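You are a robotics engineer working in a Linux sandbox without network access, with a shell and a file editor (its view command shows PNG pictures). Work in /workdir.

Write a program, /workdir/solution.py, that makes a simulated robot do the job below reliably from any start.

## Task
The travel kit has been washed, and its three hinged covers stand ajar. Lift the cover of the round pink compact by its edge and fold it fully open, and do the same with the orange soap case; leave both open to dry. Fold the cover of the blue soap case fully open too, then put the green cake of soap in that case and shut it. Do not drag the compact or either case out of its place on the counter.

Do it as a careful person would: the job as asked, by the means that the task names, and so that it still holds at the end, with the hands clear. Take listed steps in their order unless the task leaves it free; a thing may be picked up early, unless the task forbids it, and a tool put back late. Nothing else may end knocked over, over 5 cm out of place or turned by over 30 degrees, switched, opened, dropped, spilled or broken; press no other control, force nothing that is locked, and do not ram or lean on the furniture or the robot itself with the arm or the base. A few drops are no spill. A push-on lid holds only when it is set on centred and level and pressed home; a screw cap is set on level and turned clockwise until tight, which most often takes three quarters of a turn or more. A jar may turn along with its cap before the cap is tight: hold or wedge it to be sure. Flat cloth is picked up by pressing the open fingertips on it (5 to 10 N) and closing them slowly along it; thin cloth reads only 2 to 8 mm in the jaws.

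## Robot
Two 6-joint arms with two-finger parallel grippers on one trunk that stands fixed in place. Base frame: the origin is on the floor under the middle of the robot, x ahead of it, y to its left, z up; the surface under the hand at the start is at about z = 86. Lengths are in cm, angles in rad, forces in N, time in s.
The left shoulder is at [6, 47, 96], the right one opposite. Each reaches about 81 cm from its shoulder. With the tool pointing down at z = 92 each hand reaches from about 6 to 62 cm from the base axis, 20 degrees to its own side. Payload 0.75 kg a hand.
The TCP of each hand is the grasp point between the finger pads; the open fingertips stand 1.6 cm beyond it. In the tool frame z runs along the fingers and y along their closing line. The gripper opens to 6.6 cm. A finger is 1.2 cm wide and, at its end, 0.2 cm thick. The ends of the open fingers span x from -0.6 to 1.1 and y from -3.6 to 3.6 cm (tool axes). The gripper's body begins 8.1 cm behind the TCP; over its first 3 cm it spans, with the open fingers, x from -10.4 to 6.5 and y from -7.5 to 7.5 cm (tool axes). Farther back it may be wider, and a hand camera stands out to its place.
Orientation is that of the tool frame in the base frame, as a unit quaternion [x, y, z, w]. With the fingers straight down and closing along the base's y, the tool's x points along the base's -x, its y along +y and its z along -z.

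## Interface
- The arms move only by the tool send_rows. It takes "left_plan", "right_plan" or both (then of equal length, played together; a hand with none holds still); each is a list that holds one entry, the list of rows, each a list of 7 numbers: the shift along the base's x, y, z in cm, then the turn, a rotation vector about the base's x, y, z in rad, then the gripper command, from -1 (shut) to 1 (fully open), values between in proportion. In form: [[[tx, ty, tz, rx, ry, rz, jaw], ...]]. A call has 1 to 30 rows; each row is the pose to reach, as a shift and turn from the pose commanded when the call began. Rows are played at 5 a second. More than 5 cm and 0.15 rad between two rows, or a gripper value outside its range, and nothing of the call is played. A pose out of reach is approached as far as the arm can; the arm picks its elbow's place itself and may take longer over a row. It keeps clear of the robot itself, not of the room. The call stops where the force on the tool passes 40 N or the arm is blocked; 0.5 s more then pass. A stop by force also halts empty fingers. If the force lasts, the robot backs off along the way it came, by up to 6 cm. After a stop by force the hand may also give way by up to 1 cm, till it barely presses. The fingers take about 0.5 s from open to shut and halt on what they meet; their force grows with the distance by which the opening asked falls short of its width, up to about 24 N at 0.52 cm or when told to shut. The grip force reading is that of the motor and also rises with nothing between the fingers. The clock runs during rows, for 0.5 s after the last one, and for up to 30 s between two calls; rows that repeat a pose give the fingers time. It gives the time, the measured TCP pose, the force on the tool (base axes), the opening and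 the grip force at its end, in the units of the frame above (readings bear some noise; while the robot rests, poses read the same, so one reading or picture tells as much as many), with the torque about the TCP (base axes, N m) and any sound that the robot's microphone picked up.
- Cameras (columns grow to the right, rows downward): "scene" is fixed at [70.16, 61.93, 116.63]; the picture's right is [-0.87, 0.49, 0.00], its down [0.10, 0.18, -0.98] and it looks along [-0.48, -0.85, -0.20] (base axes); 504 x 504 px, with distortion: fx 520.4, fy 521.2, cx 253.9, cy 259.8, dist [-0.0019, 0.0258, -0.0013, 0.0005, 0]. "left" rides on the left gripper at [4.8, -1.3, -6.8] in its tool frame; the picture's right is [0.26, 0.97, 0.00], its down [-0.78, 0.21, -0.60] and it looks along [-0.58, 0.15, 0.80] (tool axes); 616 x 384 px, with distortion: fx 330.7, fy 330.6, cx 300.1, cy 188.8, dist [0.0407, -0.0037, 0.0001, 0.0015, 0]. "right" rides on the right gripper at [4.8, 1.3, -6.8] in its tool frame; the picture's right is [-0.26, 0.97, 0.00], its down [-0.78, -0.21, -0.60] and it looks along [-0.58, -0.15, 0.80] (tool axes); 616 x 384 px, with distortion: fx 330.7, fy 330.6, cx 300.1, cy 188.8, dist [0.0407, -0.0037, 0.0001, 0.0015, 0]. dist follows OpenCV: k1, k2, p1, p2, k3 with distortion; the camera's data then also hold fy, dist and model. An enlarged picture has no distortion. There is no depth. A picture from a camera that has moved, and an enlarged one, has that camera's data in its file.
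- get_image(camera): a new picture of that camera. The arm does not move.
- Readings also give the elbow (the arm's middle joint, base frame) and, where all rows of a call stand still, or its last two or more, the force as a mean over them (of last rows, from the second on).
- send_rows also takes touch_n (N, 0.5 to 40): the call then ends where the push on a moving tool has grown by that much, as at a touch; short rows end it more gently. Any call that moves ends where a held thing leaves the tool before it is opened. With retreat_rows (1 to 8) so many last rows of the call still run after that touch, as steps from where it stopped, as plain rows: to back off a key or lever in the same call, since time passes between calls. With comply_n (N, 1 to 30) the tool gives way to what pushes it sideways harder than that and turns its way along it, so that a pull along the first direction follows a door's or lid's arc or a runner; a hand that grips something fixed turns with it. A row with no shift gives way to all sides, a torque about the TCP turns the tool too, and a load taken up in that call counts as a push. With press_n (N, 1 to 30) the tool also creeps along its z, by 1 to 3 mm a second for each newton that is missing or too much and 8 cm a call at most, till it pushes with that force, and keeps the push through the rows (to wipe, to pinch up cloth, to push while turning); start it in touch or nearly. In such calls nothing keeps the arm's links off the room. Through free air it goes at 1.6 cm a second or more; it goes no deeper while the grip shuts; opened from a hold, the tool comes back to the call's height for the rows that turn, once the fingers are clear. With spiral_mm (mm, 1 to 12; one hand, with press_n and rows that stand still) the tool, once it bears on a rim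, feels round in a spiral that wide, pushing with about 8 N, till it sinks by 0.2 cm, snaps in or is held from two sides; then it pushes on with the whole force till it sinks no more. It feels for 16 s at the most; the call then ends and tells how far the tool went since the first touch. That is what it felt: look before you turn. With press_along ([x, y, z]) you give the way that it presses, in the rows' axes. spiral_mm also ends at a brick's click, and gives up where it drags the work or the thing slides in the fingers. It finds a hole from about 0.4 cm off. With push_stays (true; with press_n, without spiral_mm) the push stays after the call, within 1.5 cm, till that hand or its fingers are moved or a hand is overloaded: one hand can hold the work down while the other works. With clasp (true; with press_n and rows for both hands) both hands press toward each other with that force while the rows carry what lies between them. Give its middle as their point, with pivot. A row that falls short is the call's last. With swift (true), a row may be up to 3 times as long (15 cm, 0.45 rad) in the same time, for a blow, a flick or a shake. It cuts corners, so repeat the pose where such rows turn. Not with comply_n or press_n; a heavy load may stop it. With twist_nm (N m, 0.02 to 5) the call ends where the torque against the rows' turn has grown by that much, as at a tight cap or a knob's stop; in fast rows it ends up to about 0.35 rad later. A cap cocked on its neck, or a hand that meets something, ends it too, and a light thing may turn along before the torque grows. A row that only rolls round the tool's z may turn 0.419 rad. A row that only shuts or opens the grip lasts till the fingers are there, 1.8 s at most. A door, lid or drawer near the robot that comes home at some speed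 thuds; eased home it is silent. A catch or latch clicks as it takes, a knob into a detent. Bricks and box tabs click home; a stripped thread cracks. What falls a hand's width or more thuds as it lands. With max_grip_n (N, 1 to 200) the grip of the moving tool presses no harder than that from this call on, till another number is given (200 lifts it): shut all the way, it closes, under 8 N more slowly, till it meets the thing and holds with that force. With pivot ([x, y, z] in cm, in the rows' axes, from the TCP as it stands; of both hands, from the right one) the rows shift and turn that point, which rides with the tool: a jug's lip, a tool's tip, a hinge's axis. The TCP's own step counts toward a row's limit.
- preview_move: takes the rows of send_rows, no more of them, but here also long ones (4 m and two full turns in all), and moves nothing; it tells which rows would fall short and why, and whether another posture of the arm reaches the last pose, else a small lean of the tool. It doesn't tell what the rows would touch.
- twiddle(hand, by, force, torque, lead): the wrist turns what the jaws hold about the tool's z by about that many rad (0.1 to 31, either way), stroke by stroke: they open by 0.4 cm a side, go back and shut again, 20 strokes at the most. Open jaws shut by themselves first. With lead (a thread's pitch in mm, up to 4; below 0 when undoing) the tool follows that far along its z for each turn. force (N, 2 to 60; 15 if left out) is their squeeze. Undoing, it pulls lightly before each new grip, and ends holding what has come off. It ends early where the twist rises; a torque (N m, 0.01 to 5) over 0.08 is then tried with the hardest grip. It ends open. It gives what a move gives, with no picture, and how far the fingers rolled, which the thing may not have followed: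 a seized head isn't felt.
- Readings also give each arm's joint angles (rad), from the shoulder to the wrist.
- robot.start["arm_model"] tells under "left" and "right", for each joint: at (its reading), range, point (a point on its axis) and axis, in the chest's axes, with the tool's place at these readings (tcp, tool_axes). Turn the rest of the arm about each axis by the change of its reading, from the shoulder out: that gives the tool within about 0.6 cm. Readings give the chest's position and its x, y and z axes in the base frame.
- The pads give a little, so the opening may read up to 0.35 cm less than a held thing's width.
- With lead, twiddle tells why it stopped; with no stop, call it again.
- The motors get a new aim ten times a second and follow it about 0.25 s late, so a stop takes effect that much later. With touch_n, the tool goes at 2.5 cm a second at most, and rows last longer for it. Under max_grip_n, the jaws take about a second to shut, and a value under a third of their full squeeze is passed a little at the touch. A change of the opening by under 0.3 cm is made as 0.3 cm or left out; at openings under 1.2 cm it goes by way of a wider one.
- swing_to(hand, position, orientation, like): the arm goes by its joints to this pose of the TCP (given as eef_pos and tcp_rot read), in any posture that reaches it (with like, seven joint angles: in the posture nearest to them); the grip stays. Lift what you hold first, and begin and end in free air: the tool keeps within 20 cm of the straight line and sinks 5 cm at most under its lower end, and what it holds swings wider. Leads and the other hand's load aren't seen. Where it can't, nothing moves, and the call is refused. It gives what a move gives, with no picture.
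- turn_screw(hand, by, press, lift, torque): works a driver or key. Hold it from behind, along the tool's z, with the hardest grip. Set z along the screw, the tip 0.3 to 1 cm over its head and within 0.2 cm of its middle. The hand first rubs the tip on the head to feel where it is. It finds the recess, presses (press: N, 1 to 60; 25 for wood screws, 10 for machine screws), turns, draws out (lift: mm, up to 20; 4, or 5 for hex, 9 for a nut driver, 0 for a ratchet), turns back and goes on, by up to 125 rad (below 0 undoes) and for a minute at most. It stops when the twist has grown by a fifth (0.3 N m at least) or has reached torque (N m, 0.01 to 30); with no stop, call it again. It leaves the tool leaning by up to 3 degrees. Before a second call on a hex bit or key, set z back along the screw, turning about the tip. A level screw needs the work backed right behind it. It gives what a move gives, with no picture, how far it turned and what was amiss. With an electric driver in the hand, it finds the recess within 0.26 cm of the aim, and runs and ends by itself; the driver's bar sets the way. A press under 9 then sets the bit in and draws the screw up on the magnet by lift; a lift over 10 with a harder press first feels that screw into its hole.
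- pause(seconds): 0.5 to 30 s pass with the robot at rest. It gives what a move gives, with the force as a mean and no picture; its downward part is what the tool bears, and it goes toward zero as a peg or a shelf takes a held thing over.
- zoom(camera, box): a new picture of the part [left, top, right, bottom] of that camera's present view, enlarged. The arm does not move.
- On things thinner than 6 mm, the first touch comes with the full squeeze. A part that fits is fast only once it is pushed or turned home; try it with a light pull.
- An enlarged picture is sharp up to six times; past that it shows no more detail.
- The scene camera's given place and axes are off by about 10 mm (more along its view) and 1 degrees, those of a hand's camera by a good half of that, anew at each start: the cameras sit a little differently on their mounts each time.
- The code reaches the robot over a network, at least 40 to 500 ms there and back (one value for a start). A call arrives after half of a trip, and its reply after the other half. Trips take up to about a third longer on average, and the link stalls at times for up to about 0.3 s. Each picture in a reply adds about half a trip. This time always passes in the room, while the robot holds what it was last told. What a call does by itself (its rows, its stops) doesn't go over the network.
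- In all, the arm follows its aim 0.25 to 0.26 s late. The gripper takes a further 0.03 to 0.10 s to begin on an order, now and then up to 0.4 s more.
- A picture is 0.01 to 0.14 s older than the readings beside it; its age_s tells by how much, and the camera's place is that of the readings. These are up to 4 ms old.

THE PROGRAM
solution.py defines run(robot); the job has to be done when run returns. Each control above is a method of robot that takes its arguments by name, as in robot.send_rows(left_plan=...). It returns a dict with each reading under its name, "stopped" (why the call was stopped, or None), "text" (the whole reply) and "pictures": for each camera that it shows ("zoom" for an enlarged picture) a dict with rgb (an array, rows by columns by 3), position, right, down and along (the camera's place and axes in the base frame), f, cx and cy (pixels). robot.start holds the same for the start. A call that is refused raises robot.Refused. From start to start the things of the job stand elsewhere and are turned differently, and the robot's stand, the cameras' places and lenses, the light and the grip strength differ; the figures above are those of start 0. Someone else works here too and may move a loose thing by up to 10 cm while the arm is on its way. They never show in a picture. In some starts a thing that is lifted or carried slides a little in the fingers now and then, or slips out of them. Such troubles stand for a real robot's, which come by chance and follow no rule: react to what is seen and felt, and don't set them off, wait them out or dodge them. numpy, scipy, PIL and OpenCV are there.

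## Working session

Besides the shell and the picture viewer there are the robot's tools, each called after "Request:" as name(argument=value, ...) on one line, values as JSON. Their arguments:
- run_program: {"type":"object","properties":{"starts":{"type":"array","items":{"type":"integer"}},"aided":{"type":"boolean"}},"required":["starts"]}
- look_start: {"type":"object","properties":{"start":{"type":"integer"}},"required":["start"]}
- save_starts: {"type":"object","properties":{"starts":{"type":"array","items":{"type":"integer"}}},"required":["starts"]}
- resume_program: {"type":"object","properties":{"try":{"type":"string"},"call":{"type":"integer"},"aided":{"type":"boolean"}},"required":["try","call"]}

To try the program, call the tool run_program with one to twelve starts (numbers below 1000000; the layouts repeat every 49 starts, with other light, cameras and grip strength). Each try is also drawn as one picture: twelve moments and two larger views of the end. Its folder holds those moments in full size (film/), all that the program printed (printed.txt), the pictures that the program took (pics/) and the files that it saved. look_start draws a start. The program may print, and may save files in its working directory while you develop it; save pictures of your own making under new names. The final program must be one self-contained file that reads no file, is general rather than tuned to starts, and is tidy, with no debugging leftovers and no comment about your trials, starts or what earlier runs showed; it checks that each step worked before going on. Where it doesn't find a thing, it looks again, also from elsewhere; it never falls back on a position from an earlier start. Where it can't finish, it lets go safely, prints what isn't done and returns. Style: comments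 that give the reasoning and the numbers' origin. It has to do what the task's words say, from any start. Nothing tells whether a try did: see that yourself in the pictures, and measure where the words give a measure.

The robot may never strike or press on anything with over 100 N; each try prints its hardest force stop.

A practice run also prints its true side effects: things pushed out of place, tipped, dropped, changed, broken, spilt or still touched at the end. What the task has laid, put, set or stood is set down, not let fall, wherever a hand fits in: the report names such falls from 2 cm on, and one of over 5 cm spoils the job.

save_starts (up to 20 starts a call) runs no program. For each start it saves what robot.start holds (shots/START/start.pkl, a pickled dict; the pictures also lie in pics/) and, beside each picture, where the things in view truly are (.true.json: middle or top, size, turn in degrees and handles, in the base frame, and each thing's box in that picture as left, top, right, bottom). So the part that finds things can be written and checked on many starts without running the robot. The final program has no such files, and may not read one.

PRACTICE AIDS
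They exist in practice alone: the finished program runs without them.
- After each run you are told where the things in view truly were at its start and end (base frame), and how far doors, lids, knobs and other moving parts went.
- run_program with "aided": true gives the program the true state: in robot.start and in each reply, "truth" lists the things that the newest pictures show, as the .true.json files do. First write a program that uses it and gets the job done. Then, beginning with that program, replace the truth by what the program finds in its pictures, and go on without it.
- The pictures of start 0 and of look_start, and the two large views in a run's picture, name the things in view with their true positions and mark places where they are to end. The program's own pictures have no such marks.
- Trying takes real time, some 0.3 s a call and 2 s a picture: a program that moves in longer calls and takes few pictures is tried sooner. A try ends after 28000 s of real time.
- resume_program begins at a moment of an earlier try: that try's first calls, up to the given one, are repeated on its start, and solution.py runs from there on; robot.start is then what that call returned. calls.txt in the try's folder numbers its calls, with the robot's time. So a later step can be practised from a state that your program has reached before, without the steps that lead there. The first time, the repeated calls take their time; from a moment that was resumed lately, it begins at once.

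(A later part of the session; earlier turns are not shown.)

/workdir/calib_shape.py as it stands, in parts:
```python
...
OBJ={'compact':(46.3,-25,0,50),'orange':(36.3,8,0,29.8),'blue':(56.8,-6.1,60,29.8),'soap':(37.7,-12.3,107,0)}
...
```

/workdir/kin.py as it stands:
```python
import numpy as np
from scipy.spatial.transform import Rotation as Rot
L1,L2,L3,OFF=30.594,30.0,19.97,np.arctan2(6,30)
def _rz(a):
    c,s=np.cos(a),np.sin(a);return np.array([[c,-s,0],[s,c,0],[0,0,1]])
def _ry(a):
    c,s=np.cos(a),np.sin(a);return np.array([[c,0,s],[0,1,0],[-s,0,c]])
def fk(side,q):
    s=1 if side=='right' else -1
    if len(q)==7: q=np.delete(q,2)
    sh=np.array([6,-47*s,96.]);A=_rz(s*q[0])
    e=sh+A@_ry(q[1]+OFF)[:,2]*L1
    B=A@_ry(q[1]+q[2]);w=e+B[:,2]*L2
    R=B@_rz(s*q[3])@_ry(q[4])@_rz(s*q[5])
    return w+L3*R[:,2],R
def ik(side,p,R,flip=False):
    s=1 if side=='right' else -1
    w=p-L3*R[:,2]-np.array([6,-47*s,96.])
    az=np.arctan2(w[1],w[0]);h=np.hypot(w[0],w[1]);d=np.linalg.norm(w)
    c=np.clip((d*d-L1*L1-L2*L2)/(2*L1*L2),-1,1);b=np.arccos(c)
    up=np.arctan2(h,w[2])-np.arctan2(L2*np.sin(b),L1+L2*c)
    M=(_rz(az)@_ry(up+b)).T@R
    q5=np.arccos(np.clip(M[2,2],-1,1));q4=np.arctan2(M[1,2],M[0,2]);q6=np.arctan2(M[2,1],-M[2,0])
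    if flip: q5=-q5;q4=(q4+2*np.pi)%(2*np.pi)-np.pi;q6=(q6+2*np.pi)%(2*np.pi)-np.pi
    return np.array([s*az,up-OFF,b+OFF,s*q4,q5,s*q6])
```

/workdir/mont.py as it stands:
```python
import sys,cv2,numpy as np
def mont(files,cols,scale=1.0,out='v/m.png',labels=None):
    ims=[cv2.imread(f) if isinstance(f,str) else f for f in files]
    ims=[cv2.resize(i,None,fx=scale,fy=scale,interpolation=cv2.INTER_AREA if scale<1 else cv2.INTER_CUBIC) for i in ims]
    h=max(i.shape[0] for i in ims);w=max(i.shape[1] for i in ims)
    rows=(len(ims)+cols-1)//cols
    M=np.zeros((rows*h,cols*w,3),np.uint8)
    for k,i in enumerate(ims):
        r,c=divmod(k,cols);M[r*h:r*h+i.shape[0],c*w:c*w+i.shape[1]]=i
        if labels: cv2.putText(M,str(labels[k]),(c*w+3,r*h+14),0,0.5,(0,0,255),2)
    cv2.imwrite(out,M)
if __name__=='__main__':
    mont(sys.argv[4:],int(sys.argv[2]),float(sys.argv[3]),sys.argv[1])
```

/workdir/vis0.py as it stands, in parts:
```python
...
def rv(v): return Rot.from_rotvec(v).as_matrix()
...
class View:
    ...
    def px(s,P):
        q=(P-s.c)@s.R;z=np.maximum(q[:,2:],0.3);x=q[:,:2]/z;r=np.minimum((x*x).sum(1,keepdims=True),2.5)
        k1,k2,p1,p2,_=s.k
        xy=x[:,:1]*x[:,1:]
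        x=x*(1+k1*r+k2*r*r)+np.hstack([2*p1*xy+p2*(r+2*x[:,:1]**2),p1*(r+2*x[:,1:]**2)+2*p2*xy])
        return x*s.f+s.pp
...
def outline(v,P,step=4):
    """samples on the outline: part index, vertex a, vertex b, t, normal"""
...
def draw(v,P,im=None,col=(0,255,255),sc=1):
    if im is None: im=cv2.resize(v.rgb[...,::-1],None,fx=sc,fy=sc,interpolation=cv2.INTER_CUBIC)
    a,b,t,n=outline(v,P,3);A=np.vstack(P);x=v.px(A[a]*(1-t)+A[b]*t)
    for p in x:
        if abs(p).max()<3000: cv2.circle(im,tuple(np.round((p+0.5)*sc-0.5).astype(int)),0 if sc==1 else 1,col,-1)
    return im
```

```bash
cd /workdir && cat > ba2.py <<'EOF'
from calib_shape import *
from kin import fk,_rz,_ry,L1,L2,L3,OFF
np.set_printoptions(precision=2,suppress=True,linewidth=200)
M=pickle.load(open('meas.pkl','rb'))
def frames(side,q):
    s=1 if side=='right' else -1
    sh=np.array([6,-47*s,96.]);A=_rz(s*q[0]);e=sh+A@_ry(q[1]+OFF)[:,2]*L1
    B=A@_ry(q[1]+q[2]);w=e+B[:,2]*L2;C=B@_rz(s*q[3]);Dd=C@_ry(q[4])
    pts=[sh,sh,e,w,w,w];ax=[np.array([0,0,s]),A[:,1],A[:,1],s*B[:,2],C[:,1],s*Dd[:,2]]
    masses=[((sh+e)/2,0.8),((e+w)/2,0.8),(w+9*Dd[:,2],0.9)]
    tau=np.array([sum(np.cross(c-p,[0,0,-9.81*m])@a for n,(c,m) in enumerate(masses) if n>=(0,0,1,2,2,2)[j]) for j,(p,a) in enumerate(zip(pts,ax))])/100
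    return pts,ax,tau
def design(m,terms):
    o=np.array([*OBJ[m['k']][:2],86.]);pts,ax,tau=frames(m['side'],m['q']);R=m['R']
    tw=lambda a,p:np.r_[np.cross(a,o-p),a]
    cols=[];pr=[];nm=[]
    if 'joint' in terms:
        for j in range(6): cols.append(tw(ax[j],pts[j]));pr.append(2*D);nm.append(f'dq{j}')
    if 'flex' in terms:
        for j in (1,2,3,4): cols.append(tw(ax[j],pts[j])*tau[j]);pr.append(1*D);nm.append(f'fl{j}')
    if 'sign' in terms:
        for j in (3,4): cols.append(tw(ax[j],pts[j])*np.tanh(tau[j]/0.1));pr.append(1*D);nm.append(f'sg{j}')
    if 'mount' in terms:
        for j in range(3): cols.append(np.r_[R[:,j],0,0,0]);pr.append(0.4);nm.append(f'mt{j}')
        for j in range(3): cols.append(tw(R[:,j],m['c']));pr.append(0.6*D);nm.append(f'mr{j}')
    if 'base' in terms:
        for j in range(3): cols.append(np.r_[np.eye(3)[j],0,0,0]);pr.append(0.5);nm.append(f'bt{j}')
        for j in range(2): cols.append(tw(np.eye(3)[j],pts[0]));pr.append(1*D);nm.append(f'br{j}')
    return -np.array(cols).T,np.array(pr),nm
for side in('left','right'):
  for terms in(['mount'],['joint'],['joint','mount'],['joint','mount','flex'],['joint','mount','sign'],['joint','mount','base'],['joint','mount','flex','base','sign']):
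    A=[];b=[];ms=[m for m in M if m['side']==side]
    for m in ms:
        G,pr,nm=design(m,terms);C=m['C']+np.diag([.05**2]*3+[(.2*D)**2]*3)*(1 if m['k']!='soap' else 9)
        W=np.linalg.inv(np.linalg.cholesky(C));A.append(W@G);b.append(W@(m['x']-[0,0,0.13,0,0,0]))
    A=np.vstack(A);b=np.concatenate(b);p=np.linalg.lstsq(np.vstack([A,np.diag(1/pr)]),np.r_[b,0*pr],rcond=None)[0]
    E=np.array([m['x']-[0,0,.13,0,0,0]-design(m,terms)[0]@p for m in ms])
    print(side,terms,'chi',(A@p-b).std().round(2),'rms mm',E[:,:3].std(0)*10,'deg',E[:,3:].std(0)/D)
    print('    ',{n:round(float(v if n[:2] in('mt','bt') else v/D),2) for n,v in zip(nm,p)})
  for m,e in zip(ms,E): print(m['i'],m['k'],e[:3]*10,e[3:]/D,frames(side,m['q'])[2])
EOF
python3 ba2.py
```

```text
left ['mount'] chi 7.07 rms mm [4.67 3.9  3.59] deg [1.04 1.01 1.07]
     {'mt0': 0.62, 'mt1': -0.81, 'mt2': -1.18, 'mr0': -0.62, 'mr1': -1.7, 'mr2': -2.13}
left ['joint'] chi 5.13 rms mm [4.08 4.24 3.1 ] deg [0.8  0.68 0.39]
     {'dq0': 0.98, 'dq1': -2.72, 'dq2': 2.46, 'dq3': -0.71, 'dq4': -2.61, 'dq5': 2.41}
left ['joint', 'mount'] chi 1.47 rms mm [0.77 1.3  1.37] deg [0.52 0.36 0.38]
     {'dq0': 0.73, 'dq1': -0.1, 'dq2': 0.59, 'dq3': -0.52, 'dq4': -1.89, 'dq5': 2.57, 'mt0': 0.34, 'mt1': -0.39, 'mt2': -1.43, 'mr0': -0.71, 'mr1': -0.65, 'mr2': -0.21}
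left ['joint', 'mount', 'flex'] chi 1.25 rms mm [0.68 1.35 1.06] deg [0.49 0.4  0.36]
     {'dq0': 0.79, 'dq1': -1.08, 'dq2': 0.16, 'dq3': -0.65, 'dq4': -2.05, 'dq5': 2.64, 'fl1': 0.08, 'fl2': 0.2, 'fl3': 0.64, 'fl4': 0.0, 'mt0': 0.3, 'mt1': -0.4, 'mt2': -1.27, 'mr0': -0.72, 'mr1': -0.55, 'mr2': -0.19}
left ['joint', 'mount', 'sign'] chi 1.43 rms mm [0.78 1.27 1.38] deg [0.52 0.37 0.39]
     {'dq0': 0.73, 'dq1': -0.18, 'dq2': 0.55, 'dq3': -0.54, 'dq4': -1.83, 'dq5': 2.6, 'sg3': 0.18, 'sg4': 0.07, 'mt0': 0.34, 'mt1': -0.39, 'mt2': -1.36, 'mr0': -0.73, 'mr1': -0.67, 'mr2': -0.19}
left ['joint', 'mount', 'base'] chi 0.83 rms mm [0.86 0.76 0.78] deg [0.47 0.31 0.29]
     {'dq0': 0.31, 'dq1': 0.23, 'dq2': -0.0, 'dq3': -0.61, 'dq4': -1.82, 'dq5': 2.29, 'mt0': 0.21, 'mt1': -0.22, 'mt2': -1.43, 'mr0': -0.37, 'mr1': -0.39, 'mr2': -0.13, 'bt0': -0.62, 'bt1': -0.0, 'bt2': -0.21, 'br0': 0.17, 'br1': -0.47}
left ['joint', 'mount', 'flex', 'base', 'sign'] chi 0.7 rms mm [0.74 0.7  0.69] deg [0.45 0.31 0.29]
     {'dq0': 0.32, 'dq1': 0.11, 'dq2': -0.65, 'dq3': -0.61, 'dq4': -1.98, 'dq5': 2.31, 'fl1': 0.04, 'fl2': 0.26, 'fl3': 0.75, 'fl4': 0.05, 'sg3': -0.07, 'sg4': 0.04, 'mt0': 0.2, 'mt1': -0.24, 'mt2': -1.3, 'mr0': -0.39, 'mr1': -0.31, 'mr2': -0.14, 'bt0': -0.57, 'bt1': -0.06, 'bt2': -0.17, 'br0': -0.2, 'br1': -0.86}
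0 orange [-0.14 -0.6   1.01] [-0.   -0.06  0.1 ] [ 0.    7.35  3.71  0.   -0.02  0.  ]
1 orange [ 0.22  0.15 -0.23] [-0.23  0.21 -0.32] [ 0.    6.63  3.81  0.25  0.05 -0.  ]
2 orange [ 0.92 -0.03  0.06] [ 0.41 -0.15  1.01] [ 0.    6.31  3.42  0.5  -0.18 -0.  ]
3 orange [-0.35  0.27  0.22] [ 0.13  0.11 -0.04] [ 0.    6.48  3.82 -0.01 -0.   -0.  ]
4 orange [-0.35  0.49 -0.15] [ 0.23 -0.04  0.28] [ 0.    5.14  3.87 -0.06  0.24  0.  ]
5 orange [0.43 0.22 0.13] [ 0.32 -0.03  0.47] [ 0.    2.86  3.66 -0.13  0.31  0.  ]
6 orange [-0.03 -0.72  0.89] [-0.18 -0.22 -0.1 ] [0.   7.98 3.81 0.01 0.   0.  ]
7 orange [-0.32  0.5  -0.18] [0.09 0.17 0.14] [ 0.    5.21  4.07  0.    0.39 -0.  ]
8 orange [0.04 0.64 0.17] [ 0.32 -0.31  0.09] [ 0.    4.08  3.9  -0.26  0.26  0.  ]
9 orange [ 0.23 -0.02  0.12] [ 0.05 -0.33  0.02] [ 0.    5.95  4.01 -0.09  0.23 -0.  ]
10 orange [-0.67  0.37 -1.78] [-0.28 -0.5   0.16] [ 0.    8.95  3.45 -0.01  0.   -0.  ]
11 orange [ 0.68  0.08 -0.45] [ 0.08  0.45 -0.09] [ 0.    4.41  3.51  0.5  -0.14 -0.  ]
12 orange [-0.82 -0.44  0.26] [0.06 0.24 0.16] [ 0.    7.07  3.81  0.53 -0.03 -0.  ]
13 orange [-0.15 -0.09  0.37] [-0.09 -0.02 -0.08] [ 0.    7.22  3.78  0.01 -0.02 -0.  ]
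14 blue [ 1.46 -0.98 -1.02] [-0.38 -0.91  0.45] [ 0.    7.5   4.04  0.04  0.24 -0.  ]
15 blue [ 2.19 -2.27 -1.31] [-1.43  0.06  0.3 ] [0.   6.98 3.94 0.05 0.53 0.  ]
16 blue [ 0.23 -0.61 -0.35] [ 0.77 -0.23  0.24] [ 0.    7.69  4.24 -0.09  0.53 -0.  ]
right ['mount'] chi 5.37 rms mm [2.65 3.08 5.08] deg [0.92 2.86 2.4 ]
     {'mt0': -0.66, 'mt1': -0.51, 'mt2': -0.35, 'mr0': 0.94, 'mr1': 0.1, 'mr2': -1.53}
right ['joint'] chi 4.79 rms mm [4.87 4.35 2.92] deg [0.79 2.58 2.14]
     {'dq0': 0.33, 'dq1': -0.35, 'dq2': -0.21, 'dq3': -1.88, 'dq4': 1.16, 'dq5': 0.45}
right ['joint', 'mount'] chi 2.11 rms mm [2.28 0.95 1.56] deg [0.75 2.7  2.2 ]
     {'dq0': 0.32, 'dq1': 0.68, 'dq2': -0.7, 'dq3': -1.44, 'dq4': 1.18, 'dq5': -0.56, 'mt0': -0.47, 'mt1': -0.33, 'mt2': -0.51, 'mr0': 0.35, 'mr1': -0.15, 'mr2': 0.01}
right ['joint', 'mount', 'flex'] chi 2.06 rms mm [2.18 0.91 1.35] deg [0.77 2.7  2.19]
     {'dq0': 0.35, 'dq1': 1.61, 'dq2': -0.4, 'dq3': -1.48, 'dq4': 1.37, 'dq5': -0.38, 'fl1': -0.06, 'fl2': -0.17, 'fl3': -0.66, 'fl4': -0.4, 'mt0': -0.43, 'mt1': -0.35, 'mt2': -0.72, 'mr0': 0.33, 'mr1': -0.28, 'mr2': 0.02}
right ['joint', 'mount', 'sign'] chi 2.07 rms mm [2.14 0.88 1.55] deg [0.74 2.72 2.2 ]
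     {'dq0': 0.29, 'dq1': 0.87, 'dq2': -0.67, 'dq3': -1.42, 'dq4': 1.1, 'dq5': -0.47, 'sg3': -0.29, 'sg4': -0.17, 'mt0': -0.45, 'mt1': -0.32, 'mt2': -0.67, 'mr0': 0.35, 'mr1': -0.1, 'mr2': 0.0}
right ['joint', 'mount', 'base'] chi 2.01 rms mm [2.17 0.91 1.29] deg [0.72 2.71 2.19]
     {'dq0': 0.12, 'dq1': 0.88, 'dq2': -0.0, 'dq3': -1.53, 'dq4': 0.98, 'dq5': -0.51, 'mt0': -0.45, 'mt1': -0.39, 'mt2': -0.5, 'mr0': 0.3, 'mr1': -0.13, 'mr2': 0.0, 'bt0': 0.11, 'bt1': 0.42, 'bt2': 0.24, 'br0': 0.22, 'br1': -0.39}
right ['joint', 'mount', 'flex', 'base', 'sign'] chi 1.98 rms mm [2.04 0.85 1.27] deg [0.71 2.71 2.18]
     {'dq0': 0.14, 'dq1': 1.09, 'dq2': -0.08, 'dq3': -1.56, 'dq4': 1.16, 'dq5': -0.44, 'fl1': -0.03, 'fl2': -0.06, 'fl3': 0.58, 'fl4': 0.14, 'sg3': -0.34, 'sg4': -0.14, 'mt0': -0.42, 'mt1': -0.38, 'mt2': -0.63, 'mr0': 0.27, 'mr1': -0.15, 'mr2': 0.01, 'bt0': 0.08, 'bt1': 0.37, 'bt2': 0.17, 'br0': 0.06, 'br1': -0.19}
29 blue [-1.91 -1.26  0.95] [-0.3   0.79  0.12] [ 0.    7.71  3.88 -0.01  0.13  0.  ]
31 blue [-1.23 -0.16  0.85] [-0.17 -0.03  0.44] [ 0.    7.28  4.28  0.09  0.49 -0.  ]
32 blue [-0.04 -1.48  0.71] [-0.6   0.34 -0.5 ] [ 0.    6.98  4.14 -0.12  0.44  0.  ]
18 compact [ 1.26 -0.3  -2.61] [-1.14 -0.04 -1.09] [ 0.    5.61  3.81 -0.01 -0.01 -0.  ]
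19 compact [0.64 0.28 0.34] [0.08 0.77 0.09] [0.   4.86 3.77 0.18 0.15 0.  ]
20 compact [ 6.72 -0.83 -3.1 ] [-0.73 -2.25  0.  ] [ 0.    3.67  3.19  0.41 -0.17 -0.  ]
21 compact [ 0.26  0.07 -0.14] [-1.11  0.53 -1.1 ] [0.   5.13 3.78 0.45 0.03 0.  ]
22 compact [-0.71  0.69  0.35] [-0.23  0.64 -0.06] [0.   2.75 3.73 0.33 0.1  0.  ]
23 compact [0.29 0.47 0.47] [-1.3   0.18 -1.27] [ 0.    6.22  3.72 -0.01 -0.01 -0.  ]
24 compact [-0.63 -0.76  0.12] [-0.09 -0.03 -0.77] [ 0.    7.28  3.78  0.01 -0.    0.  ]
25 soap [-0.55  0.52 -0.08] [0.36 1.27 0.64] [ 0.    6.64  3.66 -0.01 -0.02 -0.  ]
26 soap [-1.03  0.53  0.36] [-0.51  1.36  0.32] [ 0.    6.83  3.68 -0.01 -0.   -0.  ]
27 soap [ 0.04  1.06 -1.36] [1.41 1.01 0.37] [ 0.    6.93  3.67 -0.01 -0.02  0.  ]
28 soap [-1.94 -1.78  1.37] [ 0.64 -9.67 -8.33] [ 0.    4.05  3.63  0.03  0.38 -0.  ]
```

```bash
cd /workdir && cat > fing.py <<'EOF'
from vis0 import *
import pickle
from mont import mont
V=pickle.load(open('runs/009_start0/views.pkl','rb'))
ims=[]
for i in (0,34,36,38,40,42):
    side,p,R,q,gap,pic,_=V[i];v=View(pic);im=(255*(pic['rgb'][...,::-1]/255.)**0.55).astype(np.uint8).copy()
    s=1 if side=='right' else -1
    Rm=np.array([[-0.26*s,0.97,0],[-0.78,-0.21*s,-0.6],[-0.58,-0.15*s,0.8]]).T
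    print(side,gap,(R.T@v.R).round(3).T.tolist())
    for mt,col in (((0,0,0),(0,0,255)),((0.21,-.22,-1.43) if s<0 else (-.45,-.39,-.5),(0,255,0))):
        v.c=np.array([4.74,1.28*s,-6.82])+mt;v.R=R.T@View(pic).R
        for sy in(1,-1):
            for sx in (1,-1):
                b=np.linspace(0,4.6,12)
                for y in (gap/2+0.1+0.49*b,gap/2-0.1+0.096*b):
                    for u in v.px(np.c_[sx*(0.57+0.34*b),sy*y,1.6-b]): cv2.circle(im,tuple(np.round(u).astype(int)),1,col,-1)
    ims.append(im)
mont(ims,2,1.3,'v/m.png')
EOF
python3 fing.py
```

```text
left 6.54 [[0.258, 0.966, -0.0], [-0.775, 0.207, -0.597], [-0.576, 0.154, 0.802]]
right 6.61 [[-0.256, 0.967, -0.001], [-0.776, -0.207, -0.597], [-0.577, -0.152, 0.803]]
right 5.0 [[-0.255, 0.967, -0.001], [-0.777, -0.205, -0.596], [-0.576, -0.151, 0.803]]
right 3.29 [[-0.255, 0.967, 0.0], [-0.777, -0.204, -0.595], [-0.576, -0.152, 0.803]]
right 1.61 [[-0.254, 0.967, 0.0], [-0.777, -0.204, -0.595], [-0.576, -0.152, 0.803]]
right 0.0 [[-0.254, 0.967, 0.0], [-0.777, -0.204, -0.595], [-0.576, -0.152, 0.803]]
```

View /workdir/v/m.png

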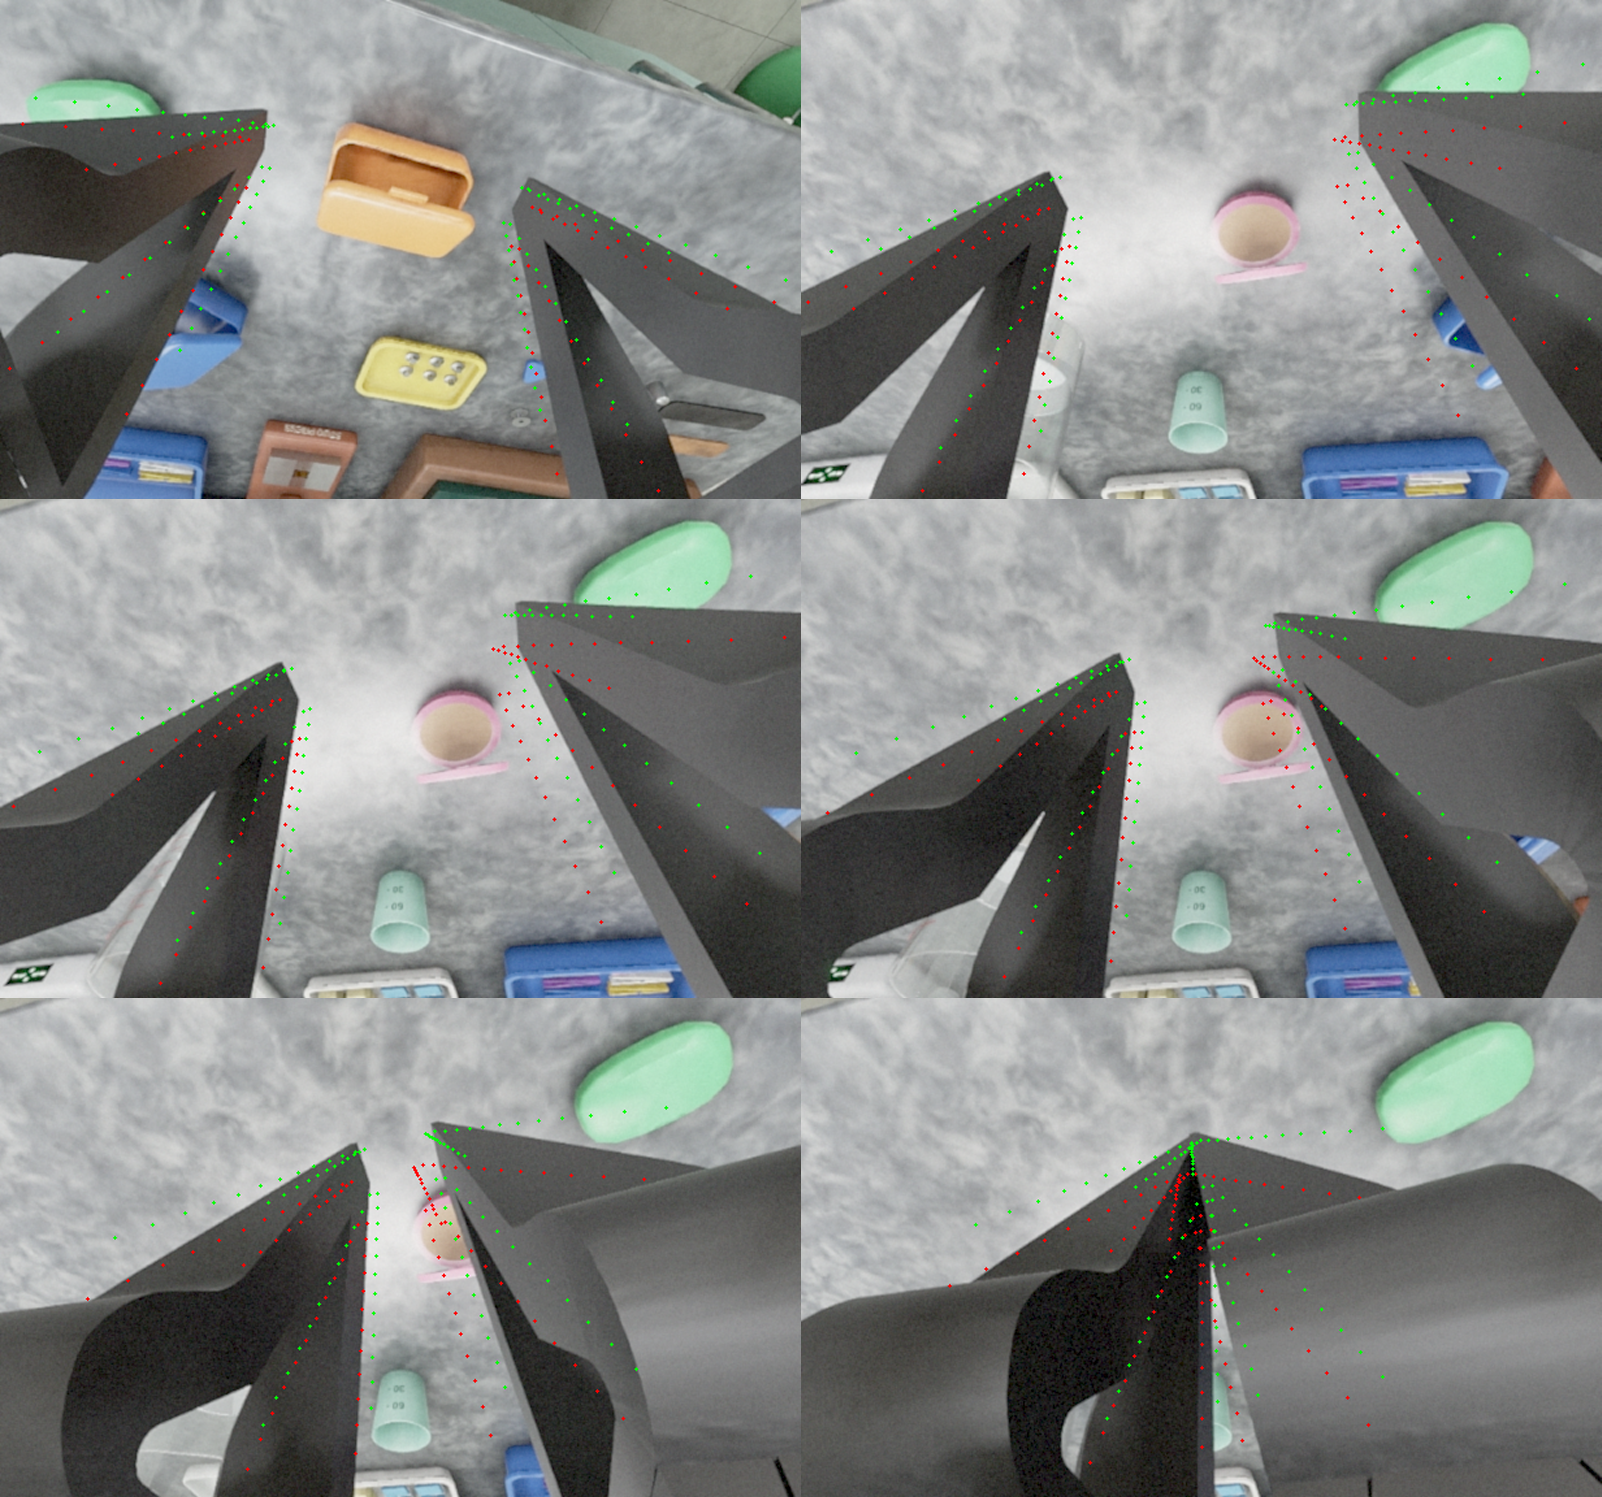

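```bash
cd /workdir && python3 mont.py v/m.png 6 0.5 $(for s in 1 2 3 4 5 6 7 8 9 10 11 12 13 14 15 50 51 52; do echo shots/$s/pics/000_left.png shots/$s/pics/000_right.png; done)
```

```text
(no output)
```

View /workdir/v/m.png

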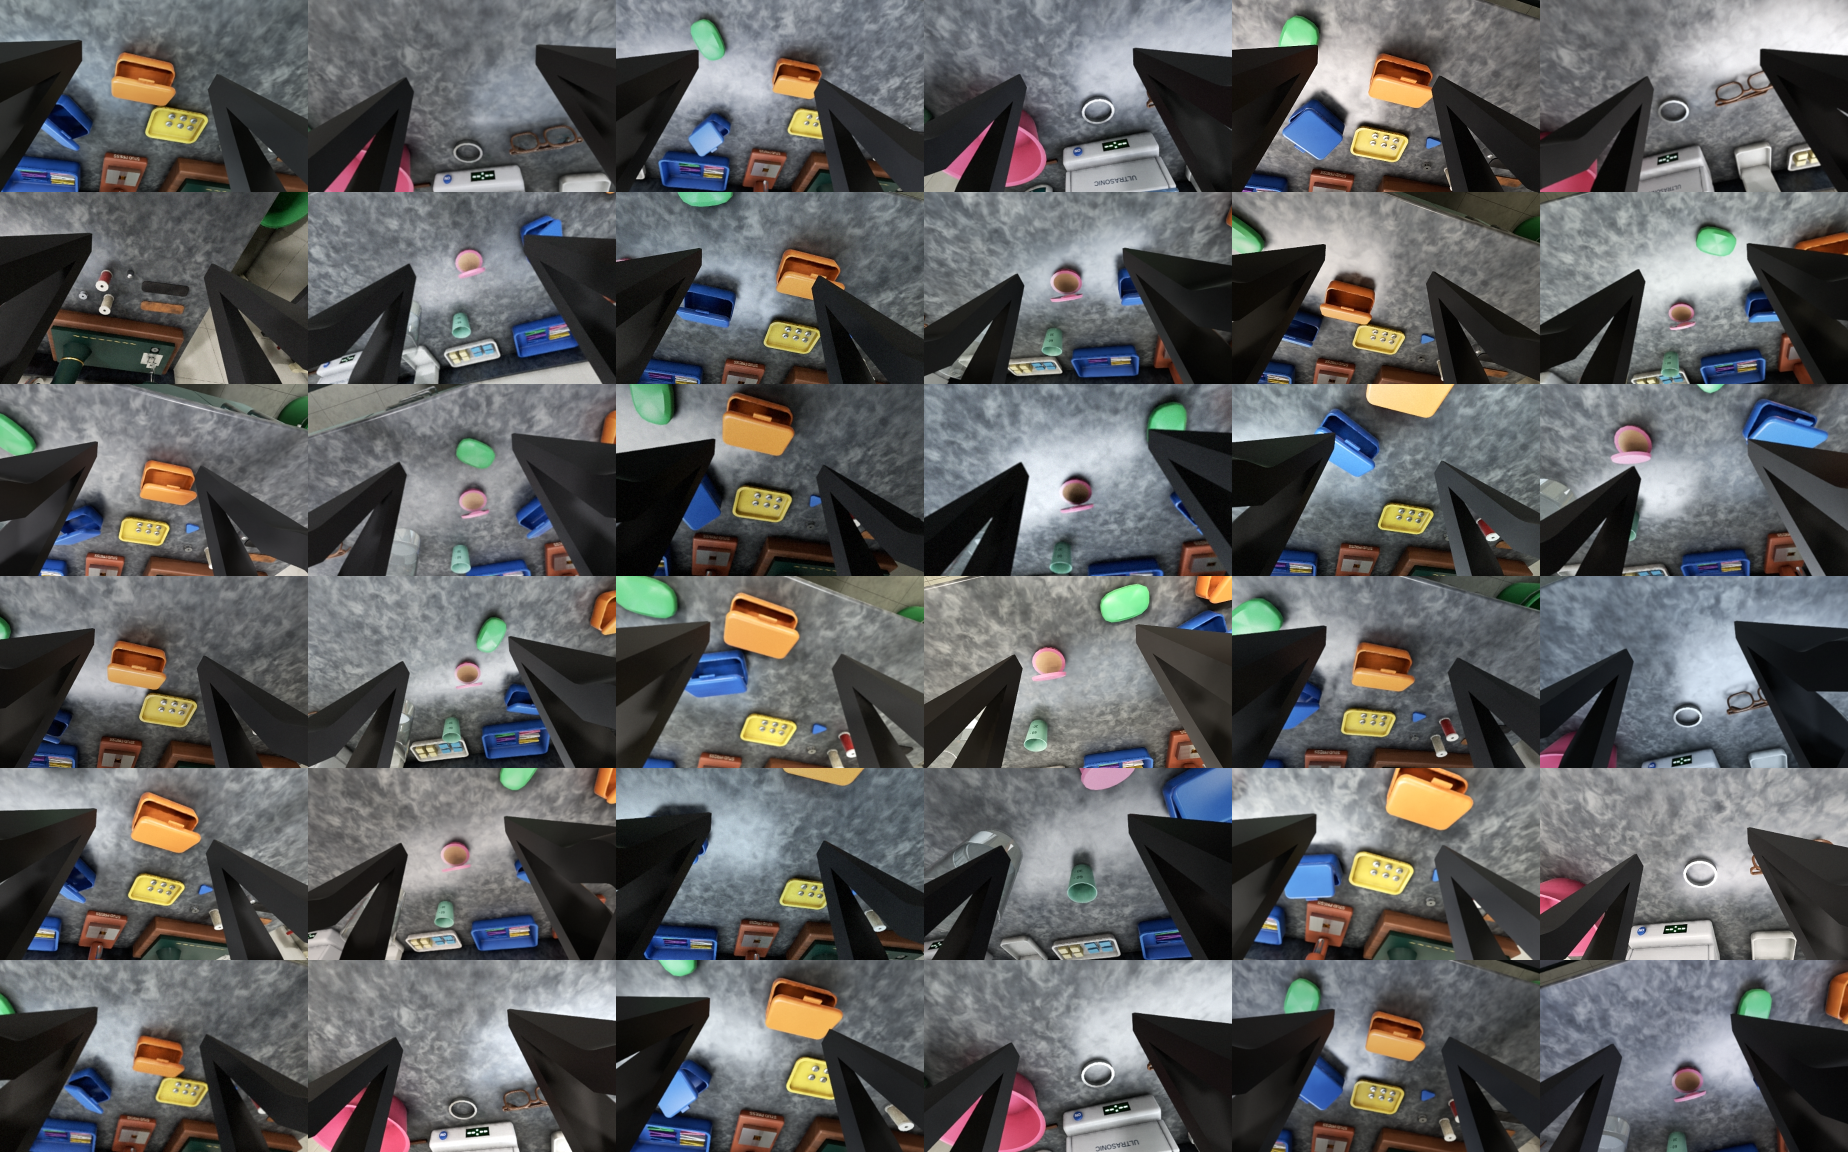

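```bash
cd /workdir && cat > calib_fing.py <<'EOF'
from vis0 import *
import pickle
from mont import mont
from scipy.optimize import least_squares
np.set_printoptions(precision=2,suppress=True,linewidth=200)
F0=dict(yi0=0.0,yo0=0.2,xp0=0.6,xm0=0.6,yi1=0.38,yo1=2.1,xp1=1.95,xm1=1.95)
def nominal(side):
    s=1 if side=='right' else -1
    M=np.array([[-0.2555*s,0.9668,0],[-0.7762,-0.2055*s,-0.5963],[-0.5763,-0.1525*s,0.803]]).T;u,_,vt=np.linalg.svd(M)
    return np.array([4.74,1.28*s,-6.82]),u@vt
def fingers(gap,F):
    return [np.array([[x,m*(gap/2+F[y+k]),z] for k,z in(('0',1.6),('1',-2.4)) for y in('yi','yo') for x in(F['xp'+k],-F['xm'+k])]) for m in(1,-1)]
def place(v,side,x):
    c,R=nominal(side);v.c=c+x[:3];v.R=rv(x[3:])@R
def fmatch(v,side,gap,x,F,reach):
    place(v,side,x);P=fingers(gap,F);a,b,t,n=outline(v,P,5);A=np.vstack(P);Q=A[a]*(1-t)+A[b]*t
    k=Q[:,2]>-1.3;a,b,t,n,Q=a[k],b[k],t[k],n[k],Q[k];u=v.px(Q)
    m=int(max(3,reach*0.6));s=np.arange(-reach-m/2,reach+m/2+.01,0.5);X=u[:,None]+s[None,:,None]*n[:,None]
    L=map_coordinates(v.L,[X[...,1],X[...,0]],order=1,mode='nearest');cs=np.cumsum(L,1)
    g=(cs[:,2*m:]-2*cs[:,m:-m]+cs[:,:-2*m])/m;i=np.clip(g.argmax(1),1,g.shape[1]-2);r=np.arange(len(u))
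    aa,bb,cc=g[r,i-1],g[r,i],g[r,i+1];d=s[i+m]+0.25+0.5*np.clip(0.5*(aa-cc)/np.minimum(aa-2*bb+cc,-1e-6),-1,1)
    ok=(bb>6)&((u>4)&(u<[611,379])).all(1)
    return a[ok],b[ok],t[ok],n[ok],(u+d[:,None]*n)[ok]
def fres(v,side,gap,x,F,m):
    place(v,side,x);a,b,t,n,y=m;A=np.vstack(fingers(gap,F));return ((v.px(A[a]*(1-t)+A[b]*t)-y)*n).sum(1)
PW=np.r_[[1/0.6]*3,[1/(0.6*D)]*3]
def ffit(v,side,gap,F,x=None):
    rs=(50,40,25,15,8,5,3,3) if x is None else (4,3)
    x=np.zeros(6) if x is None else x
    for reach in rs:
        m=fmatch(v,side,gap,x,F,reach);fs=reach/5
        for it in range(4):
            r=fres(v,side,gap,x,F,m);J=np.array([(fres(v,side,gap,x+1e-4*e,F,m)-r)/1e-4 for e in np.eye(6)]).T
            w=1/np.sqrt(1+(r/fs)**2)/fs/2
            x=x+np.linalg.lstsq(np.vstack([J*w[:,None],np.diag(PW)]),-np.r_[r*w,PW*x],rcond=None)[0]
    return x,m
def prep(pic):
    v=View(pic);hi=np.percentile(v.V[:200,230:390],50);v.L=np.clip(v.V/hi*100,0,80);return v
if __name__=='__main__':
    items=[]
    for s in range(60):
        st=pickle.load(open(f'shots/{s}/start.pkl','rb'))
        for side in('left','right'): items.append([(prep(st['pictures'][side]),side,6.6)])
    V=pickle.load(open('runs/009_start0/views.pkl','rb'))
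    F=dict(F0);X=[ffit(*it[0],F)[0] for it in items];names=list(F)
    items.append([(prep(V[i][5]),'right',g) for i,g in((34,6.6),(36,V[36][4]),(38,V[38][4]))]);X.append(ffit(*items[-1][0],F)[0])
    for it in range(5):
        H=np.diag(np.full(8,1/0.1**2));g=-H@np.array([F[n]-F0[n] for n in names]);back=[];rms=[]
        for grp,x in zip(items,X):
            Js=[];rs=[]
            for v,side,gap in grp:
                m=fmatch(v,side,gap,x,F,4);r=fres(v,side,gap,x,F,m)
                J=np.array([(fres(v,side,gap,x,{**F,n:F[n]+1e-3},m)-r)/1e-3 for n in names]+[(fres(v,side,gap,x+1e-4*e,F,m)-r)/1e-4 for e in np.eye(6)]).T
                w=1/np.sqrt(1+(r/0.6)**2);Js.append(J*w[:,None]);rs.append(r*w)
            J=np.vstack(Js);r=np.concatenate(rs);rms.append((len(r),np.median(abs(r))));A=J.T@J;b=-J.T@r;A[8:,8:]+=np.diag(PW**2);b[8:]-=PW**2*x
            Ai=np.linalg.inv(A[8:,8:]);H+=A[:8,:8]-A[:8,8:]@Ai@A[8:,:8];g+=b[:8]-A[:8,8:]@Ai@b[8:];back.append((Ai,A[8:,:8],b[8:]))
        d=np.linalg.solve(H,g)
        for j,n in enumerate(names):F[n]+=d[j]
        X=[x+Ai@(b-B@d) for x,(Ai,B,b) in zip(X,back)]
        print({n:round(float(F[n]),2) for n in names},np.median(rms,0),np.max(rms,0),np.min(rms,0))
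        if it==2: X=[ffit(*g[0],F)[0] for g in items]
    X=np.array(X);Y=X.copy();Y[:,3:]/=D
    print('left',Y[0:120:2].mean(0),Y[0:120:2].std(0));print('right',Y[1:120:2].mean(0),Y[1:120:2].std(0));print(Y[:2],Y[-1]);print('sd',np.sqrt(np.diag(back[0][0])))
    C=np.array([nominal(g[0][1])[1].T@x[:3] for g,x in zip(items,X)]);print('camera axes sd',C.std(0))
    bad=np.argsort([-r[1] for r in rms])[:6];ims=[]
    for i in list(bad)+[0,1,120]:
        v,side,gap=items[i][-1];place(v,side,X[i]);im=(255*(v.rgb[...,::-1]/255.)**0.55).astype(np.uint8).copy();ims.append(draw(v,fingers(gap,F),im))
    mont(ims,3,1,'v/m.png');pickle.dump((F,X),open('fing.pkl','wb'))
EOF
time python3 calib_fing.py
```

```text
{'yi0': 0.11, 'yo0': 0.29, 'xp0': 0.73, 'xm0': 0.53, 'yi1': 0.46, 'yo1': 1.98, 'xp1': 1.82, 'xm1': 1.9} [101.     0.41] [301.     0.55] [72.    0.23]
{'yi0': 0.12, 'yo0': 0.26, 'xp0': 0.79, 'xm0': 0.5, 'yi1': 0.45, 'yo1': 1.97, 'xp1': 1.65, 'xm1': 1.84} [113.     0.46] [343.     0.56] [86.    0.35]
{'yi0': 0.11, 'yo0': 0.23, 'xp0': 0.79, 'xm0': 0.48, 'yi1': 0.44, 'yo1': 1.91, 'xp1': 1.62, 'xm1': 1.82} [115.     0.23] [337.     0.49] [83.    0.12]
{'yi0': 0.09, 'yo0': 0.21, 'xp0': 0.77, 'xm0': 0.44, 'yi1': 0.43, 'yo1': 1.86, 'xp1': 1.6, 'xm1': 1.81} [114.     0.15] [339.     0.28] [91.    0.08]
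{'yi0': 0.07, 'yo0': 0.2, 'xp0': 0.75, 'xm0': 0.4, 'yi1': 0.42, 'yo1': 1.85, 'xp1': 1.58, 'xm1': 1.78} [115.     0.14] [346.     0.25] [92.    0.08]
left [-0.07  0.05  0.14 -0.06  0.   -0.07] [0.48 0.35 0.6  0.31 0.24 0.3 ]
right [-0.01  0.01  0.01 -0.07  0.04  0.15] [0.35 0.39 0.48 0.32 0.33 0.47]
[[ 0.11 -0.23 -1.29 -0.33 -0.38 -0.33]
 [-0.54 -0.33 -0.1   0.19 -0.35  0.06]] [-0.55 -0.37 -0.    0.27 -0.39 -0.09]
sd [0.03 0.07 0.03 0.01 0.   0.  ]
camera axes sd [0.35 0.32 0.63]
real	0m13.567s
user	0m12.312s
sys	0m1.189s
```

View /workdir/v/m.png

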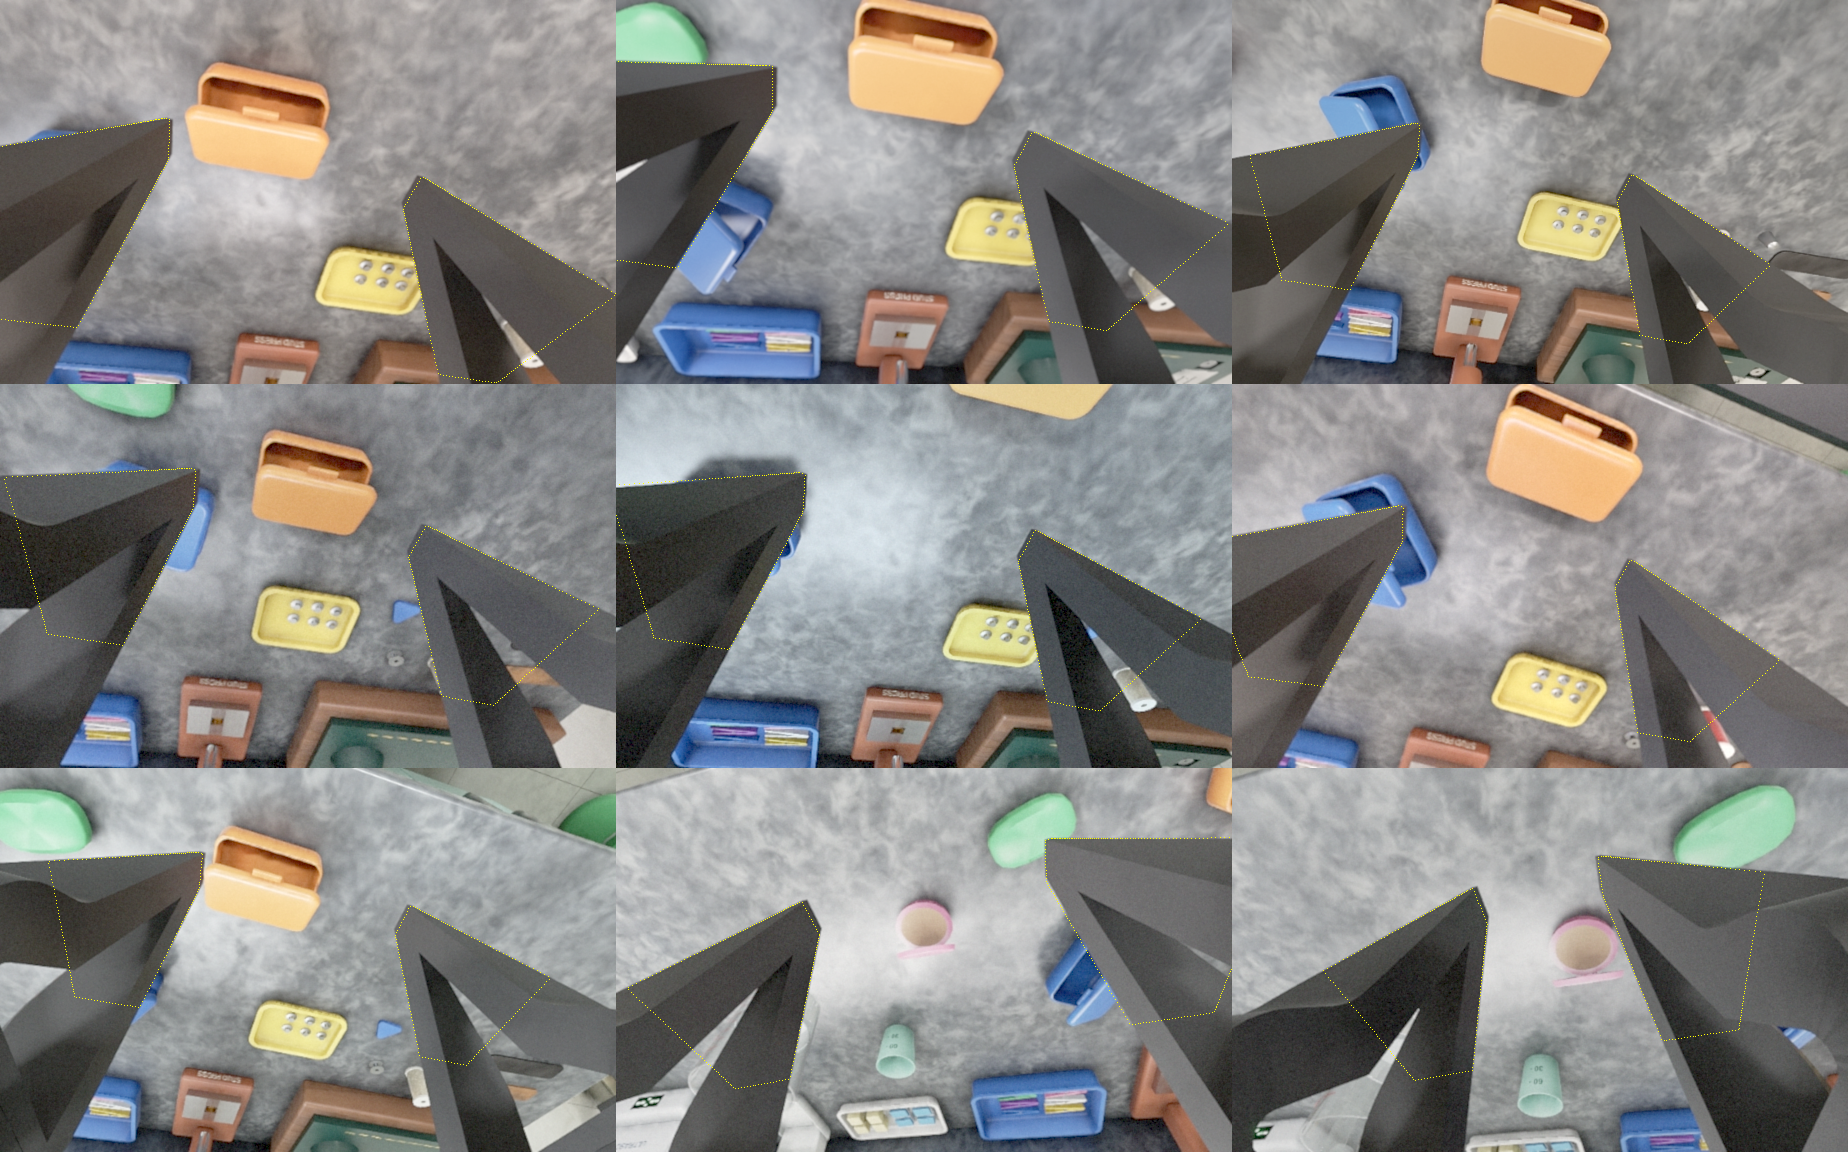

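```bash
cd /workdir && python3 - <<'EOF'
import pickle,numpy as np
from scipy.spatial.transform import Rotation as Rot
np.set_printoptions(precision=4,suppress=True)
for side in('left','right'):
    C=[];M=[];f=[]
    for s in range(60):
        st=pickle.load(open(f'shots/{s}/start.pkl','rb'));pic=st['pictures'][side]
        p=np.array(st[side+'_eef_pos']);R=Rot.from_quat(st[side+'_tcp_rot']).as_matrix()
        C.append(R.T@(np.array(pic['position'])-p));M.append(R.T@np.array([pic['right'],pic['down'],pic['along']]).T);f.append([pic['f'],pic['cx'],pic['cy']])
    print(np.mean(C,0),np.std(C,0));print(np.mean(M,0).T,np.std(M,0).max());print(np.mean(f,0),np.std(f,0))
print(st.keys());print(st['arm_model']['left'] if 'arm_model' in st else '')
EOF
sed -i 's/for it in range(5):/for it in range(14):/' calib_fing.py && python3 calib_fing.py | tail -9
```

```text
[ 4.7558 -1.2629 -6.8549] [0.0421 0.0393 0.0181]
[[ 0.2561  0.9666  0.0001]
 [-0.7754  0.2055 -0.597 ]
 [-0.5771  0.1529  0.8022]] 0.0011008519924569442
[330.7 300.1 188.8] [0. 0. 0.]
[ 4.7496  1.2632 -6.788 ] [0.0463 0.0495 0.0149]
[[-0.2561  0.9666  0.0003]
 [-0.7756 -0.2054 -0.5969]
 [-0.5769 -0.1531  0.8023]] 0.0011746502814322596
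[330.7 300.1 188.8] [0. 0. 0.]
dict_keys(['stopped', 'text', 'time_s', 'left_eef_pos', 'left_tcp_rot', 'left_wrist_force', 'left_moment', 'left_finger_gap', 'left_gripper_force', 'left_joint angles', 'left_elbow', 'right_eef_pos', 'right_tcp_rot', 'right_wrist_force', 'right_moment', 'right_finger_gap', 'right_gripper_force', 'right_joint angles', 'right_elbow', 'chest position', 'chest axes', 'pictures', 'arm_model'])
{'at': [1.10584, 0.80303, 0.0, 0.2412, -0.00087, 2.1122, 1.10479], 'range': [[-3.05433, 3.05433], [-1.81514, 1.22173], [0.0, 0.0], [0.03491, 3.10669], [-3.05433, 3.05433], [-1.8326, 2.19911], [-3.05433, 3.05433]], 'point': [[6.0, 47.0, -4.81], [6.0, 47.0, 0.0], [6.0, 47.0, 0.0], [17.53, 24.01, 16.55], [25.29, 8.56, 26.61], [29.16, 0.83, 31.63], [29.1, 0.97, 21.16]], 'axis': [[0.0, 0.0, -1.0], [0.8938, 0.4484, 0.0], [0.0, 0.0, 0.0], [0.8938, 0.4484, 0.0], [-0.3877, 0.7727, -0.5026], [0.8936, 0.4488, 0.0007], [0.006, -0.0136, 0.9999]], 'slides': [False, False, False, False, False, False, False], 'tcp': [29.05, 1.1, 11.66], 'tool_axes': [[-1.0, -0.0003, 0.0052], [-0.0002, 0.9999, 0.0136], [-0.0052, 0.0136, -0.9999]]}
{'yi0': 0.02, 'yo0': 0.17, 'xp0': 0.69, 'xm0': 0.3, 'yi1': 0.4, 'yo1': 1.9, 'xp1': 1.5, 'xm1': 1.72} [114.     0.13] [340.     0.25] [93.    0.07]
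{'yi0': 0.02, 'yo0': 0.17, 'xp0': 0.69, 'xm0': 0.3, 'yi1': 0.4, 'yo1': 1.9, 'xp1': 1.5, 'xm1': 1.72} [114.     0.14] [340.     0.25] [93.    0.07]
{'yi0': 0.02, 'yo0': 0.17, 'xp0': 0.69, 'xm0': 0.3, 'yi1': 0.4, 'yo1': 1.9, 'xp1': 1.5, 'xm1': 1.72} [114.     0.14] [340.     0.25] [93.    0.07]
left [-0.08  0.06  0.01 -0.09 -0.03  0.02] [0.49 0.34 0.61 0.3  0.25 0.3 ]
right [-0.02  0.   -0.12  0.01 -0.    0.05] [0.36 0.39 0.48 0.31 0.33 0.48]
[[ 0.09 -0.2  -1.44 -0.29 -0.35 -0.21]
 [-0.58 -0.35 -0.17  0.43 -0.31 -0.04]] [-0.56 -0.37 -0.16  0.35 -0.44 -0.12]
sd [0.04 0.07 0.03 0.01 0.   0.  ]
camera axes sd [0.35 0.33 0.62]
```

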